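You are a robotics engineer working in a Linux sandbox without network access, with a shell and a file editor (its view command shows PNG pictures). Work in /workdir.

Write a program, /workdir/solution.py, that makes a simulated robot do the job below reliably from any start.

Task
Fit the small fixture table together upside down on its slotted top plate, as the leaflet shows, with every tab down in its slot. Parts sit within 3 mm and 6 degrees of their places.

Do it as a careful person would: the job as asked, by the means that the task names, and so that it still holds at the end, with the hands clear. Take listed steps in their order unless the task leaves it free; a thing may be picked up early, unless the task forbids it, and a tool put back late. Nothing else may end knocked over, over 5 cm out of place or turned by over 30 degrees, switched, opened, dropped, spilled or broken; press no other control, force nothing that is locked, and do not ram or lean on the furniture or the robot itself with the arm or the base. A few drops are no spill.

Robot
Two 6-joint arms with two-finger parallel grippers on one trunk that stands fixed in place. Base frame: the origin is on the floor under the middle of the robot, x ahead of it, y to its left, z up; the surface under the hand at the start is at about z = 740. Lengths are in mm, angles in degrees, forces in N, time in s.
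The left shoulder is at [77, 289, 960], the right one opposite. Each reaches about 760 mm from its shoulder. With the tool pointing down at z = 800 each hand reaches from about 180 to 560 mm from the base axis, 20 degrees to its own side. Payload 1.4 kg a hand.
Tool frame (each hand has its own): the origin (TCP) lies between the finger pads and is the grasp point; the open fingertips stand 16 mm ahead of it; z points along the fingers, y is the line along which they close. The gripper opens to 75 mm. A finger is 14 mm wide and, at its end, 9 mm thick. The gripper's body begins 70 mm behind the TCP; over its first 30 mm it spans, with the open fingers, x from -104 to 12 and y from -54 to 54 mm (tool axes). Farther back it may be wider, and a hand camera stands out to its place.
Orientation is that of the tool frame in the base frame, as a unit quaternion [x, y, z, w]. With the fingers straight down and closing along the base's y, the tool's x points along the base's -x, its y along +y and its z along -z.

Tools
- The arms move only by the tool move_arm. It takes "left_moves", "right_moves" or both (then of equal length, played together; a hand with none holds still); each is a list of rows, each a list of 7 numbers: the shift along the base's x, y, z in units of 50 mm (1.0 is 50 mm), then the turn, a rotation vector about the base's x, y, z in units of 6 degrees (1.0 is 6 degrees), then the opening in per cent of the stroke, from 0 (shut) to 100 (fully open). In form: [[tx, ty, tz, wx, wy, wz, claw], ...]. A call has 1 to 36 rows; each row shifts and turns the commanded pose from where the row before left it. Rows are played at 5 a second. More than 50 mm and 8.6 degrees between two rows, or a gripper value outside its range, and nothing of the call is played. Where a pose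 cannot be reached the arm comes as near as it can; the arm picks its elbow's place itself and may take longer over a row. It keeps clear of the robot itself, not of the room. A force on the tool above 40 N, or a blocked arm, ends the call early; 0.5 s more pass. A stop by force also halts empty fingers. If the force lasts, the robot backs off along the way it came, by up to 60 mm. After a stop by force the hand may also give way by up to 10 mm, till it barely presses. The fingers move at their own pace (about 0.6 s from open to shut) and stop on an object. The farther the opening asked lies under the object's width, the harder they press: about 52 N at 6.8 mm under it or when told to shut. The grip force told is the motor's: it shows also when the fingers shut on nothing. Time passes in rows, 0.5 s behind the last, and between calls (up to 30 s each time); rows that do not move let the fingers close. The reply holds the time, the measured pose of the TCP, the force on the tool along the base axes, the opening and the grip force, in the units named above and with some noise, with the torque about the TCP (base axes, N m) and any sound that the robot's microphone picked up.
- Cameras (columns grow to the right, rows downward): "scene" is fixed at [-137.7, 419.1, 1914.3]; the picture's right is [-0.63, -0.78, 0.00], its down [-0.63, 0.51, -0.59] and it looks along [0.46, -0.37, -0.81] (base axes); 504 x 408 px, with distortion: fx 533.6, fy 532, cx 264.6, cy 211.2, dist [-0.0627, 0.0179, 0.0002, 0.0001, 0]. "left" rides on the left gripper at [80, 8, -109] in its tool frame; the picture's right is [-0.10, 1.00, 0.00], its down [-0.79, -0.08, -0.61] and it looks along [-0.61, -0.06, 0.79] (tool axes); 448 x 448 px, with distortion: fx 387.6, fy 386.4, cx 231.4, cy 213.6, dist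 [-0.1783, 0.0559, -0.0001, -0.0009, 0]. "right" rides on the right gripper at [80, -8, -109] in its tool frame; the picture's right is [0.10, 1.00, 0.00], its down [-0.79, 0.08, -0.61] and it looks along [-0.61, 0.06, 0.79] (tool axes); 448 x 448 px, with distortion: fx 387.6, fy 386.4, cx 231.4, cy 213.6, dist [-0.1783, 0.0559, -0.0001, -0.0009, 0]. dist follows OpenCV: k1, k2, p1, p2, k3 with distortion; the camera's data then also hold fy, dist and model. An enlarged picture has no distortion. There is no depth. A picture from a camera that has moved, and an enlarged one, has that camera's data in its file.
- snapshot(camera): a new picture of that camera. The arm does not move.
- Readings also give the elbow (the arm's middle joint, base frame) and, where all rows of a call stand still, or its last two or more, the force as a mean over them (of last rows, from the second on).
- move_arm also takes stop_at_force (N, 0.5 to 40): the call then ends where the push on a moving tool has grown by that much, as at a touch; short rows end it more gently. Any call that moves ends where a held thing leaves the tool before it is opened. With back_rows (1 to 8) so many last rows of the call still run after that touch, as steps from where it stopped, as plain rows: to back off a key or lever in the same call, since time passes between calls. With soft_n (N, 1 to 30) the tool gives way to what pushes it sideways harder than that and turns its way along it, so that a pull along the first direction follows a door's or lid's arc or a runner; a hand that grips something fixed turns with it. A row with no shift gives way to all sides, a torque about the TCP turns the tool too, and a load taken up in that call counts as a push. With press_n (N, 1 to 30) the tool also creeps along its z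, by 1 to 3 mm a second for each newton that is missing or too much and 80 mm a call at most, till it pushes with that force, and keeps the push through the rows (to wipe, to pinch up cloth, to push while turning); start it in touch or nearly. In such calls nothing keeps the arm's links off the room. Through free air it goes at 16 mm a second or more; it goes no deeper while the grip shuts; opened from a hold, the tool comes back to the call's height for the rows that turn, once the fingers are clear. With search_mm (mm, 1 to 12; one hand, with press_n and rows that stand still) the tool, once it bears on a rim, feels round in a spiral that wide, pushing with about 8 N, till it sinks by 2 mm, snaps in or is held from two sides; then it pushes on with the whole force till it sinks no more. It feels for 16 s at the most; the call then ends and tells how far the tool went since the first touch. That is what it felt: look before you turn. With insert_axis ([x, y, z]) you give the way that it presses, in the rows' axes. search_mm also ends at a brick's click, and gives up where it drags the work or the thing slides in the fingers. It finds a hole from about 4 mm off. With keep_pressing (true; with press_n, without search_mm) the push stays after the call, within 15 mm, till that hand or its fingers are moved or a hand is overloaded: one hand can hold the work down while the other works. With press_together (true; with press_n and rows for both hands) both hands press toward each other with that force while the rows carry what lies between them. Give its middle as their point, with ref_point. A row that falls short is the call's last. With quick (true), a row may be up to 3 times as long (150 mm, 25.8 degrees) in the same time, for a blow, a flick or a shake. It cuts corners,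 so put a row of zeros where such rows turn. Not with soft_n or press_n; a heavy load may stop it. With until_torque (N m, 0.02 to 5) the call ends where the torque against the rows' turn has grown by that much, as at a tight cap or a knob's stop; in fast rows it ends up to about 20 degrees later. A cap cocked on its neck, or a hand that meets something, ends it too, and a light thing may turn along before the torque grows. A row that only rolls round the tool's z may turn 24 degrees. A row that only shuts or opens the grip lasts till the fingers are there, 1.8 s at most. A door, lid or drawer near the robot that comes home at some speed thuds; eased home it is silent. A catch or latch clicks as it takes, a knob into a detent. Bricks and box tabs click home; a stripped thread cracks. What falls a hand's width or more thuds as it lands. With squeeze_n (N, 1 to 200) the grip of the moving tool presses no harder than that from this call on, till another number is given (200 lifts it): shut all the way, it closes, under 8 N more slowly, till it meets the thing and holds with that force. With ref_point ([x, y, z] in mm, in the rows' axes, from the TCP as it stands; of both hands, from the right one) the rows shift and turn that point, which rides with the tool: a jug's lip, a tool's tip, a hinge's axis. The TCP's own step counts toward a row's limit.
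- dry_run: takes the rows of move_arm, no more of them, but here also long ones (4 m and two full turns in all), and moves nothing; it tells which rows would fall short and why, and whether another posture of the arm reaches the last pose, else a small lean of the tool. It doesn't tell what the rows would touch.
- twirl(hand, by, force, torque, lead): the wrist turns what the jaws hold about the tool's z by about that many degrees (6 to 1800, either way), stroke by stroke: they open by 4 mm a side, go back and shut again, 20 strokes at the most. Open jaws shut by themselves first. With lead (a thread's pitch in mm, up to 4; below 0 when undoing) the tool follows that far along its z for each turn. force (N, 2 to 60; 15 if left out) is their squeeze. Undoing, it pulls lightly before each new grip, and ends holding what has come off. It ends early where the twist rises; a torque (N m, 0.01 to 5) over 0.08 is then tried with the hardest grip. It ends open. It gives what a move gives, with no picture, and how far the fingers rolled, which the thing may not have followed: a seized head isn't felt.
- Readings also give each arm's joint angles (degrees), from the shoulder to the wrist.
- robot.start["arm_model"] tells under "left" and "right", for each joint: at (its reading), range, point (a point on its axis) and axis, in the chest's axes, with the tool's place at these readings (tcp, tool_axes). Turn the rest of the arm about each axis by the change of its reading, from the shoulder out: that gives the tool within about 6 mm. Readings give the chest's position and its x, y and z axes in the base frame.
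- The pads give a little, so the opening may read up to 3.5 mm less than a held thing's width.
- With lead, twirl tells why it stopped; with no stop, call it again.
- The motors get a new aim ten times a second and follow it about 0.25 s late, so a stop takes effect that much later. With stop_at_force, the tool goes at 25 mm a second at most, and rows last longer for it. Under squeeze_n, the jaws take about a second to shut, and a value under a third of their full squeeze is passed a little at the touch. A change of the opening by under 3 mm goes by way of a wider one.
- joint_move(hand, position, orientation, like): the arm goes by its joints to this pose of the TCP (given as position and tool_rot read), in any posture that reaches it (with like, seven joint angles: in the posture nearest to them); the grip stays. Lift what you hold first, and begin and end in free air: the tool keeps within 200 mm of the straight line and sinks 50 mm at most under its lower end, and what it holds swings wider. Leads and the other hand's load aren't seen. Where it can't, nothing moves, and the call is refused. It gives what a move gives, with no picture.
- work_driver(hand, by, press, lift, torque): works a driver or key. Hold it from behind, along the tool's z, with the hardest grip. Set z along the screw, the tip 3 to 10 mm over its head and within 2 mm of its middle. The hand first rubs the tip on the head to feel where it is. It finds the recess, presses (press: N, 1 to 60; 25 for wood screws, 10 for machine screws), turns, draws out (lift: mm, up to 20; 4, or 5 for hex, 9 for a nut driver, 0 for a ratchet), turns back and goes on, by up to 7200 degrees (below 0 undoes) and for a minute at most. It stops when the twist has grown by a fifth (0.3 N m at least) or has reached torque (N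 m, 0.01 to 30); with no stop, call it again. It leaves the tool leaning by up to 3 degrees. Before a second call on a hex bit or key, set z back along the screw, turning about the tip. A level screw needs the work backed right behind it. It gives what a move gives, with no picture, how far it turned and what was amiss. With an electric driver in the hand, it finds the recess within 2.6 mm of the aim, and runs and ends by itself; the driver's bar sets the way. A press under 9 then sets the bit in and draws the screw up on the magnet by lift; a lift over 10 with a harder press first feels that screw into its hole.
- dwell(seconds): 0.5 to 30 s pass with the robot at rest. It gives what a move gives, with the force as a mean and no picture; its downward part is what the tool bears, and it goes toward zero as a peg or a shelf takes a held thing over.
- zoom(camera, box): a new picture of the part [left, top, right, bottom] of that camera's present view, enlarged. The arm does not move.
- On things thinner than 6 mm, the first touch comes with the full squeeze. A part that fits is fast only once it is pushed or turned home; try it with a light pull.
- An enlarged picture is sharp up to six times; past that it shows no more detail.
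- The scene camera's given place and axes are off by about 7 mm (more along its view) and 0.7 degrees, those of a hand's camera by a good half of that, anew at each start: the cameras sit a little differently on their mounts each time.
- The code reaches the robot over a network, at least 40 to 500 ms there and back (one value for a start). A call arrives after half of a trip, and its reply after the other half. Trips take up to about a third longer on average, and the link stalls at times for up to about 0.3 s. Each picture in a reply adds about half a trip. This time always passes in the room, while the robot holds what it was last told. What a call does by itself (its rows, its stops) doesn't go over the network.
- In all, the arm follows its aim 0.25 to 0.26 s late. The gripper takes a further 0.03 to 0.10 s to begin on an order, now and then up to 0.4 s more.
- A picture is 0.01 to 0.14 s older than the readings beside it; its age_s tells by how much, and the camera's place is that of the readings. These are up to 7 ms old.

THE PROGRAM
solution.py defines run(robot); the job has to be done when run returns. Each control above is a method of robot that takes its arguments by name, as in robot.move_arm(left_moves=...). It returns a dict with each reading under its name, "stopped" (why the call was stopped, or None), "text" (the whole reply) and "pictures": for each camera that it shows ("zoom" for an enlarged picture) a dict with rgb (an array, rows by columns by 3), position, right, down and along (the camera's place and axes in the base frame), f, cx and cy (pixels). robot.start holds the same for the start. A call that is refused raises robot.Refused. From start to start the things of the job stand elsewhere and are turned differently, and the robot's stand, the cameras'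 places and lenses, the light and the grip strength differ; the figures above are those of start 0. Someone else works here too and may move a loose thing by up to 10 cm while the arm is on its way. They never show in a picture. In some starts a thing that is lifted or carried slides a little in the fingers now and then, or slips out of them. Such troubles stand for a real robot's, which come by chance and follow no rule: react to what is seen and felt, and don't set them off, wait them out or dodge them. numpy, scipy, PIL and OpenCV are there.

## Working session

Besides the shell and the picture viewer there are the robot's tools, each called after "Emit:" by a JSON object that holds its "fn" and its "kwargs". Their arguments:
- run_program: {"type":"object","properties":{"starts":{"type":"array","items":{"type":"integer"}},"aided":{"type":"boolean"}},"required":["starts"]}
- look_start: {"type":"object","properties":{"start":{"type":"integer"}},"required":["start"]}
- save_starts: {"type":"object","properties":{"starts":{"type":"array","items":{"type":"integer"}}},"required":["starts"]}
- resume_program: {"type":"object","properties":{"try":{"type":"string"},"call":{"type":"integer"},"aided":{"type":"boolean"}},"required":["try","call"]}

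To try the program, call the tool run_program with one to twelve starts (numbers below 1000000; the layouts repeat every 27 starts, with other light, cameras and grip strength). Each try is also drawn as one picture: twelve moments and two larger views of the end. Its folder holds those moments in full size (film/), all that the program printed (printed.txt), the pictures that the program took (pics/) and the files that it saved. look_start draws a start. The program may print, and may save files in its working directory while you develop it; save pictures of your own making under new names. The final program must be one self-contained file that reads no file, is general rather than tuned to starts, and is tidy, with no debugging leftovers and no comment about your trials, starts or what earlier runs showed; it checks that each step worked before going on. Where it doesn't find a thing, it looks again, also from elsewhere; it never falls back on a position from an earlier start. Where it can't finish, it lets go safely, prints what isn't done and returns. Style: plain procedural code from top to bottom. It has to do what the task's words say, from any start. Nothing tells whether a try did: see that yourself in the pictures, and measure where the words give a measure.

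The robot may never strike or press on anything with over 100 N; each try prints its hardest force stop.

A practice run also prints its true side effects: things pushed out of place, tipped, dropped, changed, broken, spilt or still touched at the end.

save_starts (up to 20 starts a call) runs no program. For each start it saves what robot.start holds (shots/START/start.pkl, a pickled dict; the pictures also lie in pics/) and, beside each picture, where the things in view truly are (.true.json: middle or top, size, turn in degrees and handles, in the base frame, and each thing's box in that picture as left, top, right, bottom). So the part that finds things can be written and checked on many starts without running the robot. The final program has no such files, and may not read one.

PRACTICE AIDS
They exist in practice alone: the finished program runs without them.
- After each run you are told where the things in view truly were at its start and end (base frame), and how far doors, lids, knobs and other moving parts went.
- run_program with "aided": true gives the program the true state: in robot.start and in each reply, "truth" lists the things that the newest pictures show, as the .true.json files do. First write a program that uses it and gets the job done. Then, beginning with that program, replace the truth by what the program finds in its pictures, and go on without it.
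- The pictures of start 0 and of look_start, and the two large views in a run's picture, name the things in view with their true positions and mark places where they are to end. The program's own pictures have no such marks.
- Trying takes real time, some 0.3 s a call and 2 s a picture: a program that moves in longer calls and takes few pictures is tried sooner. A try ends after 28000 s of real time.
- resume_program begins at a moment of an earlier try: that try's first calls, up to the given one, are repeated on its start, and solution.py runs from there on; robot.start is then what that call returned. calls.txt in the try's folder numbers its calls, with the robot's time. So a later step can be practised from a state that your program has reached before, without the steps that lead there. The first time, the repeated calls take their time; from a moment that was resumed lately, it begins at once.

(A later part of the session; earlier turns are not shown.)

Emit:
{"fn": "run_program", "kwargs": {"starts": [241,221,226,238,230,216,234,225]}}

```text
start 241: the program ran to its end; ended at 1007 s after 379 calls; force stops 0; side effects: none; picture: runs/056_start241/film.png
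truly, at the start (base frame, mm): long rib middle [404.0, 307.0, 767.0], turned 0.0 degrees; long rib middle [404.0, 261.0, 767.0], turned 0.0 degrees; cross rib middle [444.0, -125.0, 767.0], turned 0.0 degrees; cross rib middle [444.0, -165.0, 767.0], turned 0.0 degrees; cross rib middle [444.0, -205.0, 767.0], turned 0.0 degrees; cross rib middle [444.0, -245.0, 767.0], turned 0.0 degrees; long apron middle [404.0, 399.0, 767.0], turned 0.0 degrees; long apron middle [404.0, 353.0, 767.0], turned 0.0 degrees; short apron middle [444.0, -285.0, 767.0], turned 0.0 degrees; short apron middle [444.0, -325.0, 767.0], turned 0.0 degrees; square leg middle [256.0, -339.0, 785.0], turned 34.0 degrees; square leg middle [224.0, 45.0, 785.0], turned -15.0 degrees; square leg middle [323.0, -115.0, 785.0], turned 132.0 degrees; square leg middle [231.0, -251.0, 785.0], turned -97.0 degrees; slotted top plate middle [389.0, 60.0, 743.0], turned -90.0 degrees; leaflet middle [725.0, -58.0, 873.0], turned -81.0 degrees
truly, at the end (base frame, mm): long rib middle [350.0, 60.0, 761.0], turned -90.0 degrees; long rib middle [428.0, 60.0, 761.0], turned -90.0 degrees; cross rib middle [428.0, -83.0, 742.0], turned 3.0 degrees; cross rib middle [444.0, -165.0, 767.0], turned 0.0 degrees; cross rib middle [444.0, -205.0, 767.0], turned 0.0 degrees; cross rib middle [444.0, -245.0, 767.0], turned 0.0 degrees; long apron middle [404.0, 399.0, 767.0], turned 0.0 degrees; long apron middle [404.0, 353.0, 767.0], turned 0.0 degrees; short apron middle [444.0, -285.0, 767.0], turned 0.0 degrees; short apron middle [444.0, -325.0, 767.0], turned 0.0 degrees; square leg middle [256.0, -339.0, 785.0], turned 34.0 degrees; square leg middle [224.0, 45.0, 785.0], turned -15.0 degrees;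 square leg middle [323.0, -115.0, 785.0], turned 132.0 degrees; square leg middle [231.0, -251.0, 785.0], turned -97.0 degrees; drive roll middle [309.0, -575.0, 746.0], turned -90.0 degrees; pressure arm middle [396.0, -600.0, 754.0], turned -86.0 degrees
436 s: the right arm was stopped: stopped in row 12 (right hand): the held thing left the tool; the commanded pose is now the measured one
446 s: a cross rib is not where it was
586 s: the fingers closed on no fallen cross rib
663 s: the fingers closed on no fallen cross rib
854 s: a fallen cross rib can't be dragged clear
903 s: the fingers closed on no fallen cross rib
994 s: the fingers closed on no fallen cross rib
Not fitted: cross rib, cross rib, cross rib, cross rib, long apron, long apron, short apron, short apron, leg, leg, leg, leg

start 221: the program ran to its end; ended at 1466 s after 674 calls; force stops 0; side effects: none; picture: runs/056_start221/film.png
truly, at the start (base frame, mm): long rib middle [404.0, 357.0, 767.0], turned 0.0 degrees; long rib middle [404.0, 311.0, 767.0], turned 0.0 degrees; cross rib middle [444.0, -75.0, 767.0], turned 0.0 degrees; cross rib middle [444.0, -115.0, 767.0], turned 0.0 degrees; cross rib middle [444.0, -155.0, 767.0], turned 0.0 degrees; cross rib middle [444.0, -195.0, 767.0], turned 0.0 degrees; long apron middle [404.0, 449.0, 767.0], turned 0.0 degrees; long apron middle [404.0, 403.0, 767.0], turned 0.0 degrees; short apron middle [444.0, -235.0, 767.0], turned 0.0 degrees; short apron middle [444.0, -275.0, 767.0], turned 0.0 degrees; square leg middle [245.0, -306.0, 785.0], turned 52.0 degrees; square leg middle [552.0, 99.0, 785.0], turned -91.0 degrees; square leg middle [360.0, -425.0, 785.0], turned 119.0 degrees; square leg middle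 [239.0, -73.0, 785.0], turned 59.0 degrees; drive roll middle [309.0, -525.0, 746.0], turned -90.0 degrees; slotted top plate middle [389.0, 110.0, 743.0], turned -90.0 degrees
truly, at the end (base frame, mm): long rib middle [350.0, 110.0, 761.0], turned -90.0 degrees; long rib middle [427.0, 110.0, 761.0], turned -90.0 degrees; cross rib middle [389.0, 189.0, 761.0], turned 0.0 degrees; cross rib middle [389.0, 31.0, 761.0], turned 0.0 degrees; cross rib middle [389.0, 136.0, 761.0], turned 0.0 degrees; cross rib middle [389.0, 84.0, 761.0], turned 0.0 degrees; long apron middle [313.0, 110.0, 761.0], turned 90.0 degrees; long apron middle [465.0, 110.0, 761.0], turned -90.0 degrees; short apron middle [389.0, 226.0, 761.0], turned 0.0 degrees; short apron middle [389.0, -6.0, 761.0], turned 0.0 degrees; square leg middle [446.0, 12.0, 791.0], turned 90.0 degrees; square leg middle [446.0, 207.0, 791.0], turned -90.0 degrees; square leg middle [331.0, 12.0, 791.0], turned -90.0 degrees; square leg middle [331.0, 207.0, 791.0], turned 90.0 degrees; drive roll middle [309.0, -525.0, 746.0], turned -90.0 degrees; pressure arm middle [396.0, -550.0, 754.0], turned -86.0 degrees
189 s: the left arm was stopped: stopped in row 8 (left hand): the held thing left the tool; the commanded pose is now the measured one
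211 s: the left arm was stopped: stopped in row 10 (left hand): the held thing left the tool; the commanded pose is now the measured one
343 s: the right arm was stopped: stopped in row 9 (right hand): the held thing left the tool; the commanded pose is now the measured one
574 s: forced drop
585 s: a long apron is not where it was
671 s: a long apron is not seen in the other hand
825 s: a long apron does not go into a groove
898 s: a long apron does not go into a groove
1149 s: the left arm was stopped: stopped in row 10 (left hand): the held thing left the tool; the commanded pose is now the measured one
The table is put together.

start 226: the program ran to its end; ended at 446 s after 157 calls; force stops 0; side effects: none; picture: runs/056_start226/film.png
truly, at the start (base frame, mm): long rib middle [404.0, 307.0, 767.0], turned 0.0 degrees; long rib middle [404.0, 261.0, 767.0], turned 0.0 degrees; cross rib middle [444.0, -125.0, 767.0], turned 0.0 degrees; cross rib middle [444.0, -165.0, 767.0], turned 0.0 degrees; cross rib middle [444.0, -205.0, 767.0], turned 0.0 degrees; cross rib middle [444.0, -245.0, 767.0], turned 0.0 degrees; long apron middle [404.0, 399.0, 767.0], turned 0.0 degrees; long apron middle [404.0, 353.0, 767.0], turned 0.0 degrees; short apron middle [444.0, -285.0, 767.0], turned 0.0 degrees; short apron middle [444.0, -325.0, 767.0], turned 0.0 degrees; square leg middle [310.0, -172.0, 785.0], turned -164.0 degrees; square leg middle [387.0, -424.0, 785.0], turned -91.0 degrees; square leg middle [241.0, -240.0, 785.0], turned -92.0 degrees; square leg middle [287.0, -331.0, 785.0], turned 158.0 degrees; slotted top plate middle [389.0, 60.0, 743.0], turned -90.0 degrees; drive roll middle [309.0, -575.0, 746.0], turned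 -90.0 degrees
truly, at the end (base frame, mm): long rib middle [404.0, 307.0, 767.0], turned 0.0 degrees; long rib middle [402.0, 220.0, 742.0], turned 3.0 degrees; cross rib middle [444.0, -125.0, 767.0], turned 0.0 degrees; cross rib middle [444.0, -165.0, 767.0], turned 0.0 degrees; cross rib middle [444.0, -205.0, 767.0], turned 0.0 degrees; cross rib middle [444.0, -245.0, 767.0], turned 0.0 degrees; long apron middle [404.0, 399.0, 767.0], turned 0.0 degrees; long apron middle [404.0, 353.0, 767.0], turned 0.0 degrees; short apron middle [444.0, -285.0, 767.0], turned 0.0 degrees; short apron middle [444.0, -325.0, 767.0], turned 0.0 degrees; square leg middle [310.0, -172.0, 785.0], turned -164.0 degrees; square leg middle [387.0, -424.0, 785.0], turned -91.0 degrees; square leg middle [241.0, -240.0, 785.0], turned -92.0 degrees; square leg middle [287.0, -331.0, 785.0], turned 158.0 degrees; drive roll middle [309.0, -575.0, 746.0], turned -90.0 degrees; pressure arm middle [396.0, -600.0, 754.0], turned -86.0 degrees
209 s: forced drop
220 s: a long rib is not where it was
312 s: the fingers closed on no fallen long rib
344 s: the fingers closed on no fallen long rib
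375 s: the fingers closed on no fallen long rib
406 s: the fingers closed on no fallen long rib
437 s: the fingers closed on no fallen long rib
Not fitted: long rib, long rib, cross rib, cross rib, cross rib, cross rib, long apron, long apron, short apron, short apron, leg, leg, leg, leg

start 238: the program crashed; ended at 319 s after 124 calls; force stops 0; side effects: none; picture: runs/056_start238/film.png
truly, at the start (base frame, mm): long rib middle [504.0, 357.0, 767.0], turned 0.0 degrees; long rib middle [504.0, 311.0, 767.0], turned 0.0 degrees; cross rib middle [544.0, -75.0, 767.0], turned 0.0 degrees; cross rib middle [544.0, -115.0, 767.0], turned 0.0 degrees; cross rib middle [544.0, -155.0, 767.0], turned 0.0 degrees; cross rib middle [544.0, -195.0, 767.0], turned 0.0 degrees; long apron middle [504.0, 449.0, 767.0], turned 0.0 degrees; long apron middle [504.0, 403.0, 767.0], turned 0.0 degrees; short apron middle [544.0, -235.0, 767.0], turned 0.0 degrees; short apron middle [544.0, -275.0, 767.0], turned 0.0 degrees; square leg middle [614.0, -13.0, 785.0], turned -76.0 degrees; square leg middle [354.0, -194.0, 785.0], turned 26.0 degrees; square leg middle [439.0, -332.0, 785.0], turned 141.0 degrees; square leg middle [321.0, 17.0, 785.0], turned -70.0 degrees; drive roll middle [409.0, -525.0, 746.0], turned -90.0 degrees; drive roll middle [409.0, -605.0, 746.0], turned -90.0 degrees
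truly, at the end (base frame, mm): long rib middle [528.0, 110.0, 761.0], turned -90.0 degrees; long rib middle [450.0, 110.0, 761.0], turned -90.0 degrees; cross rib middle [544.0, -75.0, 767.0], turned 0.0 degrees; cross rib middle [544.0, -115.0, 767.0], turned 0.0 degrees; cross rib middle [544.0, -155.0, 767.0], turned 0.0 degrees; cross rib middle [474.0, 82.0, 794.0], turned 2.0 degrees; long apron middle [504.0, 449.0, 767.0], turned 0.0 degrees; long apron middle [504.0, 403.0, 767.0], turned 0.0 degrees; short apron middle [544.0, -235.0, 767.0], turned 0.0 degrees; short apron middle [544.0, -275.0, 767.0], turned 0.0 degrees; square leg middle [614.0, -13.0, 785.0], turned -76.0 degrees; square leg middle [354.0, -194.0, 785.0], turned 26.0 degrees; square leg middle [439.0, -332.0, 785.0], turned 141.0 degrees; square leg middle [321.0, 17.0, 785.0], turned -70.0 degrees; slotted top plate middle [489.0, 110.0, 743.0], turned -90.0 degrees; leaflet middle [809.0, 43.0, 873.0], turned -105.0 degrees
Traceback (most recent call last):
  File "solution.py", line 2206, in run
    return _run(robot)
  File "solution.py", line 2196, in _run
    try: work(job)
         ~~~~^^^^^
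  File "solution.py", line 2113, in work
    take_step(job)
    ~~~~~~~~~^^^^^
  File "solution.py", line 2074, in take_step
    carry_out(job, next_move(job, kind))
                   ~~~~~~~~~^^^^^^^^^^^
  File "solution.py", line 2188, in next_move
    if not DROPPED and kind==WHEN: DROPPED.append(1); forced(job)
                                                      ~~~~~~^^^^^
  File "solution.py", line 2184, in forced
    held,arm['held']=arm['held'],None; set_claw(job,arm,width_of(kind)*1.6+20); steer(job,arm,[(joints_for(arm,shift(0,0,50)@where(job,arm)),4)])
                                                                                ~~~~~^^^^^^^^^^^^^^^^^^^^^^^^^^^^^^^^^^^^^^^^^^^^^^^^^^^^^^^^^^^^
  File "solution.py", line 883, in steer
    count = max(count, int(abs(min(q[2], BENT) - min(start[2], BENT)) / 1.3))
                                   ~^^^
TypeError: 'NoneType' object is not subscriptable

start 230: the program ran to its end; ended at 1186 s after 572 calls; force stops 0; side effects: none; picture: runs/056_start230/film.png
truly, at the start (base frame, mm): long rib middle [454.0, 207.0, 767.0], turned 0.0 degrees; long rib middle [454.0, 161.0, 767.0], turned 0.0 degrees; cross rib middle [494.0, -225.0, 767.0], turned 0.0 degrees; cross rib middle [494.0, -265.0, 767.0], turned 0.0 degrees; cross rib middle [494.0, -305.0, 767.0], turned 0.0 degrees; cross rib middle [494.0, -345.0, 767.0], turned 0.0 degrees; long apron middle [454.0, 299.0, 767.0], turned 0.0 degrees; long apron middle [454.0, 253.0, 767.0], turned 0.0 degrees; short apron middle [494.0, -385.0, 767.0], turned 0.0 degrees; short apron middle [494.0, -425.0, 767.0], turned 0.0 degrees; square leg middle [285.0, -95.0, 785.0], turned -140.0 degrees; square leg middle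 [284.0, -219.0, 785.0], turned 175.0 degrees; square leg middle [335.0, -505.0, 785.0], turned -178.0 degrees; square leg middle [672.0, -443.0, 785.0], turned 50.0 degrees; slotted top plate middle [439.0, -40.0, 743.0], turned -90.0 degrees; drive roll middle [359.0, -675.0, 746.0], turned -90.0 degrees
truly, at the end (base frame, mm): long rib middle [401.0, -40.0, 761.0], turned -90.0 degrees; long rib middle [478.0, -40.0, 761.0], turned -90.0 degrees; cross rib middle [439.0, -119.0, 761.0], turned 0.0 degrees; cross rib middle [439.0, -14.0, 761.0], turned 0.0 degrees; cross rib middle [439.0, 38.0, 761.0], turned 0.0 degrees; cross rib middle [439.0, -66.0, 761.0], turned 0.0 degrees; long apron middle [515.0, -40.0, 761.0], turned -90.0 degrees; long apron middle [363.0, -40.0, 761.0], turned -90.0 degrees; short apron middle [439.0, -156.0, 761.0], turned 0.0 degrees; short apron middle [439.0, 76.0, 761.0], turned 0.0 degrees; square leg middle [496.0, 57.0, 791.0], turned -90.0 degrees; square leg middle [496.0, -137.0, 791.0], turned 180.0 degrees; square leg middle [382.0, 58.0, 791.0], turned -90.0 degrees; square leg middle [382.0, -138.0, 791.0], turned 90.0 degrees; drive roll middle [359.0, -675.0, 746.0], turned -90.0 degrees; welded pipe middle [379.0, 715.0, 760.0], turned -90.0 degrees
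404 s: forced drop
415 s: a cross rib is not where it was
The table is put together.

start 216: the program ran to its end; ended at 1191 s after 488 calls; force stops 0; side effects: none; picture: runs/056_start216/film.png
truly, at the start (base frame, mm): long rib middle [504.0, 257.0, 767.0], turned 0.0 degrees; long rib middle [504.0, 211.0, 767.0], turned 0.0 degrees; cross rib middle [544.0, -175.0, 767.0], turned 0.0 degrees; cross rib middle [544.0, -215.0, 767.0], turned 0.0 degrees; cross rib middle [544.0, -255.0, 767.0], turned 0.0 degrees; cross rib middle [544.0, -295.0, 767.0], turned 0.0 degrees; long apron middle [504.0, 349.0, 767.0], turned 0.0 degrees; long apron middle [504.0, 303.0, 767.0], turned 0.0 degrees; short apron middle [544.0, -335.0, 767.0], turned 0.0 degrees; short apron middle [544.0, -375.0, 767.0], turned 0.0 degrees; square leg middle [456.0, -459.0, 785.0], turned -9.0 degrees; square leg middle [593.0, -492.0, 785.0], turned 80.0 degrees; square leg middle [372.0, -153.0, 785.0], turned 42.0 degrees; square leg middle [423.0, -282.0, 785.0], turned -150.0 degrees; slotted top plate middle [489.0, 10.0, 743.0], turned -90.0 degrees; drive roll middle [409.0, -625.0, 746.0], turned -90.0 degrees
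truly, at the end (base frame, mm): long rib middle [528.0, 11.0, 761.0], turned -90.0 degrees; long rib middle [450.0, 10.0, 761.0], turned -90.0 degrees; cross rib middle [544.0, -175.0, 767.0], turned 0.0 degrees; cross rib middle [544.0, -215.0, 767.0], turned 0.0 degrees; cross rib middle [544.0, -255.0, 767.0], turned 0.0 degrees; cross rib middle [547.0, -298.0, 764.0], turned 2.0 degrees; long apron middle [504.0, 349.0, 767.0], turned 0.0 degrees; long apron middle [504.0, 303.0, 767.0], turned 0.0 degrees; short apron middle [545.0, -335.0, 767.0], turned 0.0 degrees; short apron middle [544.0, -375.0, 767.0], turned 0.0 degrees; square leg middle [456.0, -459.0, 785.0], turned -9.0 degrees; square leg middle [593.0, -492.0, 785.0], turned 80.0 degrees; square leg middle [372.0, -153.0, 785.0], turned 42.0 degrees; square leg middle [423.0, -282.0, 785.0], turned -150.0 degrees; drive roll middle [409.0, -625.0, 746.0], turned -90.0 degrees; drive roll middle [409.0, -705.0, 746.0], turned -90.0 degrees
309 s: forced drop
319 s: a cross rib is not where it was
536 s: a fallen cross rib can't be dragged clear
747 s: the right arm was stopped: stopped in row 7 (right hand): the held thing left the tool; the commanded pose is now the measured one
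966 s: the fingers closed on no fallen cross rib
1120 s: the fingers closed on no fallen cross rib
1181 s: the fingers closed on no fallen cross rib
Not fitted: cross rib, cross rib, cross rib, cross rib, long apron, long apron, short apron, short apron, leg, leg, leg, leg

start 234: the program ran to its end; ended at 1103 s after 516 calls; force stops 0; side effects: none; picture: runs/056_start234/film.png
truly, at the start (base frame, mm): long rib middle [504.0, 257.0, 767.0], turned 0.0 degrees; long rib middle [504.0, 211.0, 767.0], turned 0.0 degrees; cross rib middle [544.0, -175.0, 767.0], turned 0.0 degrees; cross rib middle [544.0, -215.0, 767.0], turned 0.0 degrees; cross rib middle [544.0, -255.0, 767.0], turned 0.0 degrees; cross rib middle [544.0, -295.0, 767.0], turned 0.0 degrees; long apron middle [504.0, 349.0, 767.0], turned 0.0 degrees; long apron middle [504.0, 303.0, 767.0], turned 0.0 degrees; short apron middle [544.0, -335.0, 767.0], turned 0.0 degrees; short apron middle [544.0, -375.0, 767.0], turned 0.0 degrees; square leg middle [361.0, 29.0, 785.0], turned -54.0 degrees; square leg middle [371.0, -486.0, 785.0], turned 35.0 degrees; square leg middle [388.0, -406.0, 785.0], turned 95.0 degrees; square leg middle [533.0, -470.0, 785.0], turned 24.0 degrees; drive roll middle [409.0, -625.0, 746.0], turned -90.0 degrees; slotted top plate middle [489.0, 10.0, 743.0], turned -90.0 degrees
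truly, at the end (base frame, mm): long rib middle [451.0, 10.0, 761.0], turned -90.0 degrees; long rib middle [528.0, 10.0, 761.0], turned -90.0 degrees; cross rib middle [489.0, -69.0, 761.0], turned 0.0 degrees; cross rib middle [489.0, 89.0, 761.0], turned 0.0 degrees; cross rib middle [489.0, -16.0, 761.0], turned 0.0 degrees; cross rib middle [489.0, 36.0, 761.0], turned 0.0 degrees; long apron middle [413.0, 10.0, 761.0], turned -90.0 degrees; long apron middle [565.0, 10.0, 761.0], turned 90.0 degrees; short apron middle [489.0, 126.0, 761.0], turned 0.0 degrees; short apron middle [489.0, -106.0, 761.0], turned 0.0 degrees; square leg middle [546.0, 107.0, 791.0], turned 0.0 degrees; square leg middle [547.0, -88.0, 791.0], turned 90.0 degrees; square leg middle [432.0, 107.0, 791.0], turned -180.0 degrees; square leg middle [431.0, -88.0, 791.0], turned 0.0 degrees; drive roll middle [409.0, -625.0, 746.0], turned -90.0 degrees; drive roll middle [409.0, -705.0, 746.0], turned -90.0 degrees
497 s: forced drop
507 s: a long apron is not where it was
The table is put together.

start 225: the program ran to its end; ended at 1214 s after 569 calls; force stops 0; side effects: none; picture: runs/056_start225/film.png
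truly, at the start (base frame, mm): long rib middle [504.0, 307.0, 767.0], turned 0.0 degrees; long rib middle [504.0, 261.0, 767.0], turned 0.0 degrees; cross rib middle [544.0, -125.0, 767.0], turned 0.0 degrees; cross rib middle [544.0, -165.0, 767.0], turned 0.0 degrees; cross rib middle [544.0, -205.0, 767.0], turned 0.0 degrees; cross rib middle [544.0, -245.0, 767.0], turned 0.0 degrees; long apron middle [504.0, 399.0, 767.0], turned 0.0 degrees; long apron middle [504.0, 353.0, 767.0], turned 0.0 degrees; short apron middle [544.0, -285.0, 767.0], turned 0.0 degrees; short apron middle [544.0, -325.0, 767.0], turned 0.0 degrees; square leg middle [423.0, -155.0, 785.0], turned 143.0 degrees; square leg middle [335.0, -299.0, 785.0], turned -117.0 degrees; square leg middle [369.0, -43.0, 785.0], turned 95.0 degrees; square leg middle [413.0, -365.0, 785.0], turned -135.0 degrees; drive roll middle [409.0, -575.0, 746.0], turned -90.0 degrees; drive roll middle [409.0, -655.0, 746.0], turned -90.0 degrees
truly, at the end (base frame, mm): long rib middle [528.0, 60.0, 761.0], turned -90.0 degrees; long rib middle [450.0, 60.0, 761.0], turned -90.0 degrees; cross rib middle [489.0, 138.0, 761.0], turned 0.0 degrees; cross rib middle [489.0, 86.0, 761.0], turned 0.0 degrees; cross rib middle [489.0, -19.0, 761.0], turned 0.0 degrees; cross rib middle [489.0, 34.0, 761.0], turned 0.0 degrees; long apron middle [565.0, 60.0, 761.0], turned -90.0 degrees; long apron middle [413.0, 60.0, 761.0], turned -90.0 degrees; short apron middle [489.0, -56.0, 761.0], turned 0.0 degrees; short apron middle [489.0, 176.0, 761.0], turned 0.0 degrees; square leg middle [547.0, 157.0, 791.0], turned 180.0 degrees; square leg middle [546.0, -38.0, 791.0], turned -90.0 degrees; square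 leg middle [431.0, 158.0, 791.0], turned -180.0 degrees; square leg middle [431.0, -38.0, 791.0], turned -90.0 degrees; drive roll middle [409.0, -575.0, 746.0], turned -90.0 degrees; drive roll middle [409.0, -655.0, 746.0], turned -90.0 degrees
189 s: forced drop
198 s: a long rib is not where it was
656 s: the right arm was stopped: stopped in row 9 (right hand): the held thing left the tool; the commanded pose is now the measured one
The table is put together.
```

```bash
cd /workdir; sed -n '/FORCED/,$p' runs/056_start226/log.txt | grep -v " plate \|held" | cut -c1-150 | head -50; echo; sed -n '/MISHAP/,$p' runs/056_start241/log.txt | grep -v " plate \|held #" | cut -c1-150 | head -70; cat /tmp/pr0.txt | cut -c1-330
```

```text
FORCED long rib left [414. 254.] [ 0 -5 18 12  0  0] False
 209.2 MISHAP  forced drop
 219.5 MISHAP  a long rib is not where it was
---- call 80 FALLEN long rib [414. 254. 789.] pics 32
 226.2 fallen #32 0.64 [410.8 217.  745.4   0.    0.  178. ]
 236.7 fallen #33 0.69 [411.5 217.7 744.   -0.    0.   -1.7]
 245.6 fallen #34 0.83 [410.6 216.5 745.2   0.   -0.  178.1]
 253.7 lying #35 0.80 [411.5 217.6 747.1  -0.    0.   -1.8]
 284.0   drag  [ -0.4 -12.    0. ] [-0.5 -3.2 -0.2  2.1 -0.  -0.1]
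 285.7   drag  [ -0.4 -12.    0. ] [-0.6 -4.1 -0.1  2.3  0.1  0. ]
 287.3   drag  [ -0.4 -12.    0. ] [-0.5 -4.6 -0.   2.2  0.1 -0. ]
 288.9   drag  [ -0.4 -12.    0. ] [ -0.9 -10.4  -0.3   0.7   0.4  -0.2]
 290.7   drag  [ -0.4 -12.    0. ] [ -2.1 -20.4  -0.   -1.1   0.4  -0.5]
 299.9 lying #36 0.95 [410.7 210.4 747.1  -0.    0.1   1.5]
 310.6 pinch  [-1.5 -0.3 18.6  1.1  0.6 -0.1]
 312.1 pinched  [-1.6 22.7 19.6  7.1  0.7  0.2] 0.1
 312.1 MISHAP  the fingers closed on no fallen long rib
---- call 108 FALLEN long rib [411. 216. 745.] pics 37
 321.2 fallen #37 0.88 [410.2 212.  745.7  -0.    0.    1.8]
 331.3 lying #38 0.95 [410.4 210.5 747.3  -0.    0.1   1.6]
 342.1 pinch  [ 0.1 -0.5 18.4  0.8  0.1  0.1]
 343.5 pinched  [-0.6 21.9 18.5  6.8  0.2 -0.1] 0.0
 343.5 MISHAP  the fingers closed on no fallen long rib
---- call 120 FALLEN long rib [410. 212. 746.] pics 39
 352.5 fallen #39 0.90 [410.4 212.3 745.6  -0.    0.    1.8]
 362.9 lying #40 0.95 [410.4 210.5 746.9  -0.    0.1   1.6]
 374.0 pinch  [ 0.1 -0.8 19.5  1.3  0.  -0.1]
 375.4 pinched  [-1.8 22.6 18.5  6.4  0.5 -0.4] 0.0
 375.4 MISHAP  the fingers closed on no fallen long rib
---- call 132 FALLEN long rib [410. 212. 746.] pics 41
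 384.5 fallen #41 0.87 [410.2 211.8 745.8  -0.    0.    1.8]
 394.0 lying #42 0.95 [410.4 210.4 747.2  -0.    0.1   1.6]
 404.4 pinch  [-0.7 -0.2 18.5  1.1  0.4  0. ]
 405.8 pinched  [-1.8 22.6 18.8  7.2  0.3 -0.4] 0.0
 405.8 MISHAP  the fingers closed on no fallen long rib
---- call 144 FALLEN long rib [410. 212. 746.] pics 43
 414.7 fallen #43 0.87 [410.2 212.2 745.7  -0.    0.    1.8]
 424.6 lying #44 0.95 [410.2 210.4 746.9  -0.    0.1   1.5]
 435.7 pinch  [-0.4  0.7 18.1  1.3  0.4 -0.1]
 437.2 pinched  [-1.4 23.2 18.5  7.3  0.5 -0.4] 0.0
 437.2 MISHAP  the fingers closed on no fallen long rib

 435.6 MISHAP  the right arm was stopped: stopped in row 12 (right hand): the held thing left the tool; the commanded pose is now the measured one
 446.3 MISHAP  a cross rib is not where it was
---- call 191 FALLEN cross rib [ 441. -121.  788.] pics 72
 452.6 fallen #72 0.70 [407.5 -77.8 767.8   0.    0.  -14.1]
 460.4 fallen #73 0.93 [417.7 -71.8 754.3   7.9   2.2 -13.2]
 468.9 lying #74 0.90 [419.  -71.  754.2   7.9   2.2 -13.7]
 482.6   drag  [1.9 7.7 1.1] [ 0.2  1.3  0.1 -1.3  1.4  0. ]
 484.2   drag  [1.9 7.7 1.1] [ 0.1  2.4  0.4 -1.4  1.4  0. ]
 485.8   drag  [1.9 7.7 1.1] [-0.   2.8  0.3 -1.3  1.1  0.1]
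 487.4   drag  [1.9 7.7 1.1] [ 0.3  3.4  0.8 -1.3  1.2  0. ]
 489.1   drag  [1.9 7.7 1.1] [ 0.3  4.2  0.8 -1.1  1.   0. ]
 490.7   drag  [1.9 7.7 1.1] [ 0.4  4.5  0.9 -1.2  1.1  0. ]
 492.3   drag  [1.9 7.7 1.1] [ 0.5  4.9  1.  -1.   0.9  0. ]
 493.9   drag  [1.9 7.7 1.1] [ 0.6  5.4  1.  -1.1  1.   0.1]
 503.3 lying #75 0.91 [419.  -68.5 754.5   7.9   2.2 -13.7]
 517.4   drag  [1.  3.8 0.5] [-0.8  1.6 -0.2 -0.4  0.8  0.3]
 519.0   drag  [1.  3.8 0.5] [-0.8  2.1  0.1 -0.4  1.   0.3]
 520.6   drag  [1.  3.8 0.5] [-0.8  2.8  0.1 -0.2  0.8  0.3]
 522.2   drag  [1.  3.8 0.5] [-0.8  3.3  0.1 -0.3  0.8  0.3]
 523.8   drag  [1.  3.8 0.5] [-0.7  3.6  0.4 -0.2  0.9  0.3]
 525.5   drag  [1.  3.8 0.5] [-0.7  4.   0.5 -0.2  0.9  0.3]
 527.1   drag  [1.  3.8 0.5] [-0.4  4.5  0.7 -0.2  0.9  0.3]
 528.7   drag  [1.  3.8 0.5] [-0.3  4.8  0.8 -0.2  0.8  0.3]
 538.0 lying #76 0.88 [418.7 -68.4 754.7   7.9   2.2 -13.8]
 552.2   drag  [1.  3.8 0.5] [-0.7  1.9 -0.2 -0.5  0.6  0.2]
 553.8   drag  [1.  3.8 0.5] [-0.8  2.6  0.  -0.6  0.8  0.2]
 555.4   drag  [1.  3.8 0.5] [-0.8  3.1  0.1 -0.5  0.8  0.3]
 557.0   drag  [1.  3.8 0.5] [-0.4  3.6  0.5 -0.4  0.7  0.2]
 558.6   drag  [1.  3.8 0.5] [-0.5  4.1  0.3 -0.4  0.7  0.2]
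 560.2   drag  [1.  3.8 0.5] [-0.5  4.5  0.5 -0.4  0.6  0.2]
 561.8   drag  [1.  3.8 0.5] [-0.3  4.7  0.6 -0.4  0.6  0.2]
 563.5   drag  [1.  3.8 0.5] [-0.3  5.2  0.4 -0.4  0.6  0.2]
 572.6 lying #77 0.89 [420.5 -67.7 754.4   8.    2.   -9.7]
 584.2 pinch  [ 6.2  6.4  3.2  1.2 -1.3  0.4]
 585.6 pinched  [ 7.7  3.6  2.7  0.8 -1.7  0.3] 0.2
 585.6 MISHAP  the fingers closed on no fallen cross rib
---- call 252 FALLEN cross rib [418. -72. 754.] pics 78
 594.8 fallen #78 0.77 [409.8 -76.8 764.6   0.    0.   -9.3]
 604.4 fallen #79 0.92 [418.8 -73.5 754.8   6.2   2.3  -8.4]
 615.8 lying #80 0.82 [420.7 -72.9 754.3   6.2   2.3  -8.8]
 631.7   drag  [1.2 7.9 0.8] [-0.7  2.6 -0.3 -1.   0.9 -0. ]
 633.4   drag  [1.2 7.9 0.8] [-0.7  3.1 -0.2 -1.   1.1  0. ]
 635.0   drag  [1.2 7.9 0.8] [-0.6  3.6 -0.  -0.9  1.1  0. ]
 636.6   drag  [1.2 7.9 0.8] [-0.5  4.2 -0.  -0.9  1.1 -0.1]
 638.2   drag  [1.2 7.9 0.8] [2.2 9.9 0.9 0.2 0.5 0.2]
 648.0 lying #81 0.90 [423.5 -69.2 753.4   8.3   1.4  -2.2]
 661.7 pinch  [-0.2 -0.8  7.  -0.3  0.1 -0.2]
 663.1 pinched  [ 2.6  0.9  3.   0.3 -0.6  0. ] 0.0
 663.1 MISHAP  the fingers closed on no fallen cross rib
---- call 279 FALLEN cross rib [419. -74. 755.] pics 82
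 672.6 fallen #82 0.81 [410.3 -82.8 767.9   0.   -0.   -5. ]
 682.5 inspect #83 leg 0.97 [ 0.6  0.1  0.   0.   0.  -0.1] [ 0.   0.   0.3 -0.  -0.  -0.1]
 682.5 lying #83 0.76 [424.4 -75.9 751.1   0.    0.   -4.8]
 697.9 lying #84 0.93 [422.1 -75.  752.9   7.8   2.1  -5.2]
 724.6   drag  [0.7 7.9 1.1] [-0.5  2.2  0.  -1.1  0.8  0.2]
 726.3   drag  [0.7 7.9 1.1] [-0.5  3.2  0.1 -1.4  0.9  0.2]
 727.9   drag  [0.7 7.9 1.1] [-0.5  3.7  0.3 -1.4  0.9  0.1]
 729.5   drag  [0.7 7.9 1.1] [-0.4  4.1  0.5 -1.5  1.   0.2]
 731.1   drag  [0.7 7.9 1.1] [-0.2  4.6  0.6 -1.6  1.2  0.1]
 732.8   drag  [0.7 7.9 1.1] [-0.2  4.9  0.9 -1.4  0.8  0.2]
 734.4   drag  [0.7 7.9 1.1] [-0.2  5.1  0.7 -1.3  0.9  0.3]
 736.1   drag  [0.7 7.9 1.1] [-0.1  5.5  0.8 -1.3  1.   0.3]
 745.7 lying #85 0.92 [423.  -75.4 753.9   7.8   2.   -4.9]
 761.0 lying #86 0.94 [422.1 -74.7 753.    7.8   2.   -4.9]
 776.8 lying #87 0.84 [422.8 -75.9 753.8   7.8   2.   -4.9]
 791.7 lying #88 0.92 [421.5 -75.  753.2   7.8   2.1  -5. ]
 818.0   drag  [0.7 7.9 1.1] [-0.5  2.6  0.3 -1.   0.8  0.1]
 819.6   drag  [0.7 7.9 1.1] [-0.6  3.2  0.3 -1.3  0.8  0.1]
 821.2   drag  [0.7 7.9 1.1] [-0.7  3.6  0.4 -1.3  0.7 -0. ]
 822.9   drag  [0.7 7.9 1.1] [-0.5  4.   0.3 -1.4  0.7 -0. ]
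1 (439.0, 60.0) [(620, -366), (380, -204), (470, -434), (314, -216)] L20(2) L20(2) | R35(14) R20(7) R12(4) R12(4) | L20(2) L20(1) | *sR20(25)>439,-56 L20(2) R20(1) | R28(4) L28(11) L35(5) R20(1) | 33s
2 (489.0, 110.0) [(348, -51), (334, -240), (370, -149), (351, -377)] L20(2) L20(2) | *cR28(27)>489,31 L20(1) L42(22) *lR20(1)>479,-395 R35(6) R20(1) | L35(17) L20(2) | *sR20(40)>489,-6 L20(9) R20(9) | L35(11) R35(7) R20(1) L20(1) | 43s
3 (439.0, 10.0) [(482, -445), (323, -73), (306, -273), (622, -335)] L20(2) L20(2) | R28(4) R12(3) R20(1) R20(1) | L35(8) L35(6) | *lR20(1)>529,-495 R35(13) R12(3) | R28(3) L20(1) R20(2) R20(1) | 92s
4 (389.0, 60.0) [(244, -97), (297, -147), (278, -321), (229, 80)] L20(1) L20(1) | R28(5) R12(4) R12(4) R20(1) | *lR20(3)>229,-195 L20(2) L20(2) | *sR12(30)>389,-56 L12(4) R12(3) | R20(2) L20(1) R20(2) L20(2) | 103s
5 (489.0, 10.0) [(421, -468), (330, -471), (401, -247), (336, -177)] L35(6) L20(2) | R35(6) R20(3) R12(3) R12(3) | L42o(36) L20(1) | R42(17) R20(0) | L28(4) R20(0) R28(4) R20(2) | 109s
6 (439.0, 60.0) [(310, -419), (582, -444), (309, -341), (466, -388)] L20(2) L20(2) | R35(7) R20(2) R20(1) R20(1) | L20(2) L20(1) | *sR20(25)>439,-56 L20(2) *lR20(1)>504,-445 R20(1) | *lR20(27)>279,5 R20(1) L20(1) R35(8) R20(2) | 171s
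7 (389.0, 60.0) [(215, 26), (327, -288), (309, -191), (294, -357)] L20(2) L20(1) | R28(4) R12(4) R12(4) R12(4) | L20(2) L20(2) | *sR12(27)>389,-56 L20(2) R12(3) | L28(3) R20(3) R20(4) R28(3) | 42s
8 (389.0, 60.0) [(254, -172), (304, -300), (309, -107), (320, -440)] L20(1) L20(1) | R28(4) R12(4) R20(3) R20(1) | L20(2) L20(2) | *sR12(27)>389,-56 L20(2) R12(3) | R20(2) L20(0) R20(1) L20(1) | 37s
9 (439.0, 60.0) [(371, -100), (555, -34), (288, -446), (575, 120)] L20(2) L20(2) | R35(16) R12(4) R28(4) R20(1) | *lL20(0)>579,255 L20(3) L20(1) | *sR12(40)>439,-56 L12(9) R12(8) | R28(4) L20(0) R20(2) L20(1) | 43s
10 (439.0, 60.0) [(319, -152), (314, -50), (614, -365), (316, 75)] L20(8) L20(2) | *lL20(1)>354,255 R42(17) R12(4) R28(4) R20(1) | L20(2) L20(1) | *sR12(41)>439,-56 L12(4) R12(3) | R28(4) L20(0) R20(2) L20(1) | 74s
11 (439.0, 110.0) [(274, -314), (315, 57), (631, -281), (295, 119)] L20(2) L20(2) | *lL20(1)>279,-145 *lL20(1)>279,255 R35(6) L35(6) R20(2) R20(1) | L20(2) L20(2) | *sR20(27)>439,-6 L12(4) R20(1) | R28(5) L20(1) R20(2) L20(0) | 70s
12 (439.0, 10.0) [(515, -433), (585, -498), (304, -350), (361, -391)] L20(2) L20(2) | R20(1) R20(1) R20(1) R20(1) | L35(6) L20(1) | *lR20(1)>504,-495 R35(14) R12(3) | *lR28(28)>279,5 R20(1) L20(2) R20(4) R20(1) | 57s
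13 (439.0, 10.0) [(292, 48), (494, -498), (294, -245), (458, -432)] L20(2) L20(2) | *lR20(1)>279,180 R28(4) R20(1) R20(1) R20(1) | L35(6) L20(1) | *lR28(5)>579,-520 R35(9) R20(1) | R20(1) L20(1) R28(4) R20(1) | 46s
14 (439.0, 60.0) [(586, -78), (543, -413), (376, -181), (275, -360)] L20(2) L20(2) | R35(13) R28(4) R12(4) R12(4) | L20(2) L20(2) | *sR20(25)>439,-56 L20(2) R20(1) | R20(1) L35(6) R35(6) R20(1) | 28s
15 (389.0, 60.0) [(230, -118), (268, -33), (567, -439), (311, -332)] L20(2) L20(1) | L35(6) R12(4) R20(2) R20(1) | L20(2) L20(2) | *sR12(30)>389,-56 L12(4) R12(3) | R20(2) L20(0) L20(3) R20(2) | 25s
16 (439.0, -40.0) [(425, -495), (272, -42), (584, -524), (322, -148)] L20(3) L20(1) | R12(3) R20(2) R20(1) R20(1) | L35(6) L20(1) | R12(4) R20(2) | R28(3) L20(2) L20(1) R20(1) | 41s
17 (439.0, 60.0) [(324, -126), (269, -302), (490, -401), (331, -354)] L20(2) L20(1) | R35(15) R28(4) R20(2) R20(1) | L20(2) L20(1) | *sR20(32)>439,-56 L20(2) R20(1) | R20(2) L20(0) R35(5) R20(2) | 41s
18 (439.0, 10.0) [(295, 62), (309, -318), (311, -136), (559, -495)] L20(2) L20(2) | *lL20(1)>304,205 R28(4) R20(1) R20(1) R20(1) | L35(6) L20(1) | R35(9) R12(3) | R20(1) L20(1) R20(2) L20(1) | 50s
19 (439.0, 110.0) [(281, -348), (467, -335), (326, 73), (287, -30)] L20(3) L20(2) | *lL20(2)>279,230 *lL20(0)>354,305 R35(6) L35(6) R20(2) R20(1) | L20(2) L20(2) | *lR20(0)>504,-395 *sR20(29)>494,-75 L35(6) R12(3) | R28(3) L20(0) R20(2) L20(1) | 77s
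20 (439.0, 10.0) [(436, -429), (290, -442), (365, -324), (356, -189)] L20(2) L20(2) | R12(4) R28(4) R12(3) R12(3) | L35(6) L20(1) | *lR20(0)>304,-270 R5(9) R35(6) | L35(5) R20(1) R20(2) R20(1) | 52s
21 (439.0, 160.0) [(297, 15), (306, 205), (264, -199), (367, -341)] L20(2) L20(2) | *lL20(0)>304,305 R35(6) L35(6) L20(2) R20(2) | L20(3) L20(2) | *sR12(29)>439,43 L12(3) R12(4) | L20(1) L20(0) L28(4) R20(2) | 80s
22 (439.0, 60.0) [(338, -398), (577, -420), (491, -420), (421, -390)] L20(2) L20(1) | R42(17) R28(4) R20(1) R20(1) | L20(2) L20(1) | *sR20(25)>439,-56 L20(2) R20(1) | *lR20(26)>279,5 R20(1) L20(1) R35(6) R20(2) | 59s
23 (489.0, 10.0) [(389, -373), (337, -236), (427, -274), (320, -120)] L35(6) L20(2) | R35(6) R28(4) R12(3) R12(3) | L42o(28) L20(1) | *lR20(1)>329,-320 R48(28) R20(0) | R28(3) L20(1) R35(6) R20(1) | 61s
24 (389.0, 60.0) [(246, -19), (567, -432), (439, -426), (280, -77)] L20(2) L20(1) | R28(4) R12(4) R12(4) R20(2) | L20(2) L20(2) | R48(28) R12(7) | R20(1) L20(2) R20(2) L20(1) | 43s
25 (439.0, 160.0) [(264, -224), (402, -348), (315, 42), (355, -35)] L20(2) L20(2) | *lL20(1)>279,-145 *lR20(2)>279,155 *lL20(1)>279,280 L20(7) R35(6) L28(4) R20(2) | L20(3) L20(2) | *sR20(27)>439,43 L12(3) R20(1) | L20(1) L20(0) L28(3) R20(1) | 77s
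26 (489.0, 10.0) [(401, -460), (377, -178), (653, -360), (338, -136)] L28(4) L20(2) | R35(6) R20(1) R20(1) R20(1) | L35o(25) L20(1) | R48(36) R12(3) | R35(5) *lR20(8)>379,-295 L35(6) R35(5) R20(1) | 50s
27 (489.0, 10.0) [(431, -429), (427, -293), (324, -299), (355, 16)] L35(6) L20(2) | *lR20(1)>329,-195 R35(6) R12(3) R12(3) R20(1) | L42o(29) L20(1) | R48(31) R12(3) | L28(4) R20(0) R35(7) R20(1) | 55s
28 (439.0, 60.0) [(282, -258), (592, 101), (330, -148), (497, -440)] L20(2) L20(2) | R35(6) R12(4) R20(3) R20(1) | *lL35(5)>579,255 L20(2) L20(2) | *sR20(25)>439,-56 L20(2) R20(1) | R20(1) L20(0) R20(4) L20(1) | 52s
29 (389.0, 60.0) [(313, -375), (221, -221), (356, -436), (334, -163)] L20(2) L20(1) | R20(8) R28(4) R20(4) R20(3) | L20(2) L20(2) | R42(20) R20(3) | R20(2) L20(1) R28(5) R20(2) | 42s
30 (389.0, 60.0) [(374, -396), (255, -218), (438, -395), (259, 73)] L20(2) L20(1) | R28(4) R12(4) R12(4) R20(1) | *lL20(1)>229,205 L20(2) L20(2) | *sR20(27)>389,-56 L12(4) R12(12) | R20(4) L28(3) L20(3) R20(1) | 64s
31 (439.0, -40.0) [(289, -159), (278, -520), (377, -207), (342, -303)] L28(4) L20(2) | R12(3) R12(3) R12(3) R12(3) | L35(9) L20(1) | R5(11) R28(4) | L20(1) R20(0) R20(2) R20(1) | 22s
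32 (489.0, 10.0) [(371, -476), (401, -147), (338, -413), (436, -288)] L35(6) L20(2) | R20(17) R35(6) R12(3) R12(3) | L42o(37) L20(1) | R48(28) R20(2) | L28(6) R28(3) R35(6) R20(2) | 28s
33 (489.0, 10.0) [(409, -158), (332, -434), (442, -491), (666, -327)] L35(6) L20(2) | R35(6) R12(3) R20(2) R20(2) | L42o(37) L20(1) | R48(28) R20(0) | *lR42(44)>329,55 R28(4) L20(2) L28(3) R20(2) | 40s
34 (439.0, 160.0) [(559, 160), (589, 229), (307, -125), (267, 146)] L20(9) L20(2) | *cR28(29)>439,81 L20(3) L35(6) R20(2) L20(1) | *lL35(7)>579,30 L20(3) L20(2) | *sR20(25)>439,43 L20(1) R20(1) | L35(5) L20(1) L20(1) L20(1) | 47s
35 (389.0, 60.0) [(517, 74), (275, 117), (348, -449), (230, -433)] L20(6) L5(6) | *lL20(1)>254,30 R12(4) R28(4) R12(4) R20(2) | *lL20(0)>529,255 *lL20(1)>254,-170 L20(2) L20(2) | R42(24) R20(1) | L20(0) R20(2) R20(4) L20(1) | 66s
36 (389.0, 60.0) [(267, -259), (288, -169), (221, -182), (275, -400)] L20(2) L20(1) | R28(11) R12(4) R12(4) R20(3) | L20(2) L20(2) | *sR20(25)>389,-56 L20(2) R20(1) | L20(5) R20(2) L20(2) R20(1) | 28s
37 (439.0, 60.0) [(512, -409), (383, -188), (304, 42), (312, -39)] L20(2) L20(2) | *lR20(1)>279,180 *cR20(28)>439,33 L12(4) R28(9) R12(6) R12(4) | L20(2) L20(2) | *sR12(34)>439,-56 L12(4) R12(3) | R20(2) L20(1) L20(1) R20(1) | 47s
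38 (439.0, 110.0) [(278, 84), (445, -321), (291, 26), (336, -323)] L20(2) L20(2) | L42(17) *lR20(11)>279,180 *lL20(0)>354,305 L28(4) R12(4) R20(2) | L20(2) L20(2) | *lR20(1)>504,-395 *sR20(29)>494,-75 L28(4) R12(3) | R28(3) L20(0) R20(2) L20(1) | 74s
39 (489.0, 110.0) [(516, -321), (428, -64), (400, -269), (358, 94)] L20(2) L20(2) | *cR28(30)>489,31 L12(4) *lR20(0)>354,-195 *lL20(0)>329,230 *cR28(30)>489,31 L12(3) R35(6) R20(1) | L35(12) L20(2) | *lR20(1)>554,-395 *sR20(38)>489,-6 L12(8) R20(7) | R35(5) L35(5) R20(2) L20(0) | 73s
40 (439.0, 110.0) [(286, 0), (383, -277), (316, -185), (377, -206)] L20(2) L20(2) | R35(15) R20(8) L35(6) R12(4) | L20(2) L20(2) | *sR20(35)>494,-75 L35(6) R12(3) | R28(5) L20(0) *lR20(5)>404,-270 L28(3) R20(1) | 47s
41 (439.0, 60.0) [(551, -376), (611, -416), (323, -289), (384, -259)] L20(2) L20(2) | R35(13) R20(6) R28(4) R20(1) | L20(2) L20(2) | *sR28(37)>439,-56 L20(2) R12(4) | *lR28(38)>279,5 R28(3) L20(1) *lR20(0)>429,-295 R35(6) R20(1) | 64s
42 (389.0, 60.0) [(475, -395), (262, -188), (389, -424), (271, -53)] L20(2) L20(1) | R12(4) R28(4) R20(2) R20(1) | L20(2) L20(2) | R42(25) R12(7) | R20(1) L20(1) R20(2) L28(3) | 34s
43 (439.0, 160.0) [(280, -338), (362, -106), (265, -170), (276, -281)] L20(2) L20(2) | *lR20(0)>354,-345 R35(6) L35(6) L28(3) R20(2) | L20(3) L20(2) | *sR20(25)>439,43 L20(1) R20(1) | R35(6) L20(0) *lR5(39)>279,5 R20(1) L20(1) | 58s
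44 (489.0, 10.0) [(410, -264), (677, -405), (582, -488), (346, -183)] L35(6) L20(2) | R35(7) R20(4) R12(3) R12(3) | L42o(35) L20(1) | R42(17) R20(0) | R28(3) L28(3) *lR48(53)>329,55 L20(2) R20(1) | 39s
45 (439.0, 10.0) [(556, -38), (308, -92), (321, -438), (277, -212)] L20(2) L20(2) | R28(4) R12(3) R20(1) R20(1) | L35o(17) L20(1) | R35(6) R12(3) | R28(3) L20(1) R20(2) R20(1) | 27s
46 (439.0, 160.0) [(292, -191), (295, 14), (284, 73), (266, -244)] L20(2) L20(2) | *lR20(5)>279,180 *lL20(1)>279,305 R35(15) L28(5) R28(4) L20(1) | L20(3) L20(2) | *sR20(31)>494,-25 R12(12) L20(8) | R35(11) L20(0) L20(2) R20(2) | 53s
47 (389.0, 60.0) [(252, 110), (334, -333), (286, -96), (237, -130)] L20(2) L20(1) | *lL20(1)>254,230 R12(4) R28(4) R20(2) R20(1) | L20(2) L20(2) | *lR20(1)>254,-395 R42(20) R12(3) | *lR20(6)>329,-220 R20(2) L20(1) R20(2) R20(1) | 66s
48 (439.0, 110.0) [(342, -339), (296, -124), (378, -387), (298, -58)] L20(2) L20(2) | L35(9) R35(6) R20(2) R20(1) | L20(2) L20(2) | *sR12(30)>439,-6 L12(4) R12(3) | R35(15) L20(0) R20(2) L20(0) | 28s
49 (439.0, 160.0) [(269, 100), (305, 167), (477, -339), (411, -331)] L20(2) L20(2) | *lR20(1)>279,30 L42(17) L28(5) R20(5) L20(2) | L20(3) L20(2) | *sR20(24)>494,-25 R12(8) L20(1) | R35(7) L20(1) R20(2) L20(1) | 43s
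50 (439.0, 10.0) [(629, -362), (288, -177), (387, -427), (305, 71)] L20(2) L20(2) | *lR20(0)>279,180 R28(4) R20(1) R20(1) R20(1) | L35(6) L20(1) | R35(9) R20(1) | R35(6) L20(1) L20(1) R20(1) | 42s
51 (389.0, 60.0) [(329, -302), (300, -418), (249, -241), (248, -351)] L20(2) L20(1) | R28(4) R20(1) R20(1) R20(1) | L20(2) L20(2) | *sR12(27)>389,-56 L20(2) R12(3) | *lR20(25)>254,5 R20(2) L20(1) R28(4) R20(2) | 48s
52 (489.0, 110.0) [(316, -80), (319, -258), (491, -332), (343, 170)] L20(2) L20(2) | *cR28(30)>489,31 L12(4) *cR28(30)>489,31 L12(3) R35(6) R20(1) | L35(15) L5(13) | *lR20(1)>554,-395 *sR20(24)>489,-6 L20(1) R20(1) | R35(5) L20(1) R20(2) L20(0) | 53s
53 (439.0, 60.0) [(613, -389), (571, -48), (376, -102), (556, 70)] L28o(15) L20(1) | R42(17) R12(4) R28(4) R20(1) | *lL28(3)>579,255 L20(2) L20(1) | *sR5(50)>439,-56 *lR20(0)>304,-220 L20(2) R20(1) | R28(3) L20(0) R35(7) R20(1) | 54s
54 (439.0, 160.0) [(458, -303), (312, 187), (618, -228), (305, -335)] L20(10) L20(2) | *lL20(0)>304,280 *lL20(0)>329,330 R35(10) L28(4) R20(2) L20(1) | L20(3) L20(2) | *lR20(1)>504,-345 *sR20(24)>494,-25 R20(1) L20(1) | *lR28(27)>279,5 R35(6) L20(0) R20(1) L20(1) | 89s
55 (489.0, 110.0) [(400, -114), (329, -202), (344, 163), (335, -386)] L20(2) L20(2) | *lR20(0)>354,-295 *cR28(30)>489,31 L12(4) *cR28(30)>489,31 L12(3) R35(6) R28(4) | L5(15) L35(10) | *sR20(24)>489,-6 L20(1) R20(1) | R35(17) L35(5) R20(1) L20(0) | 53s
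```

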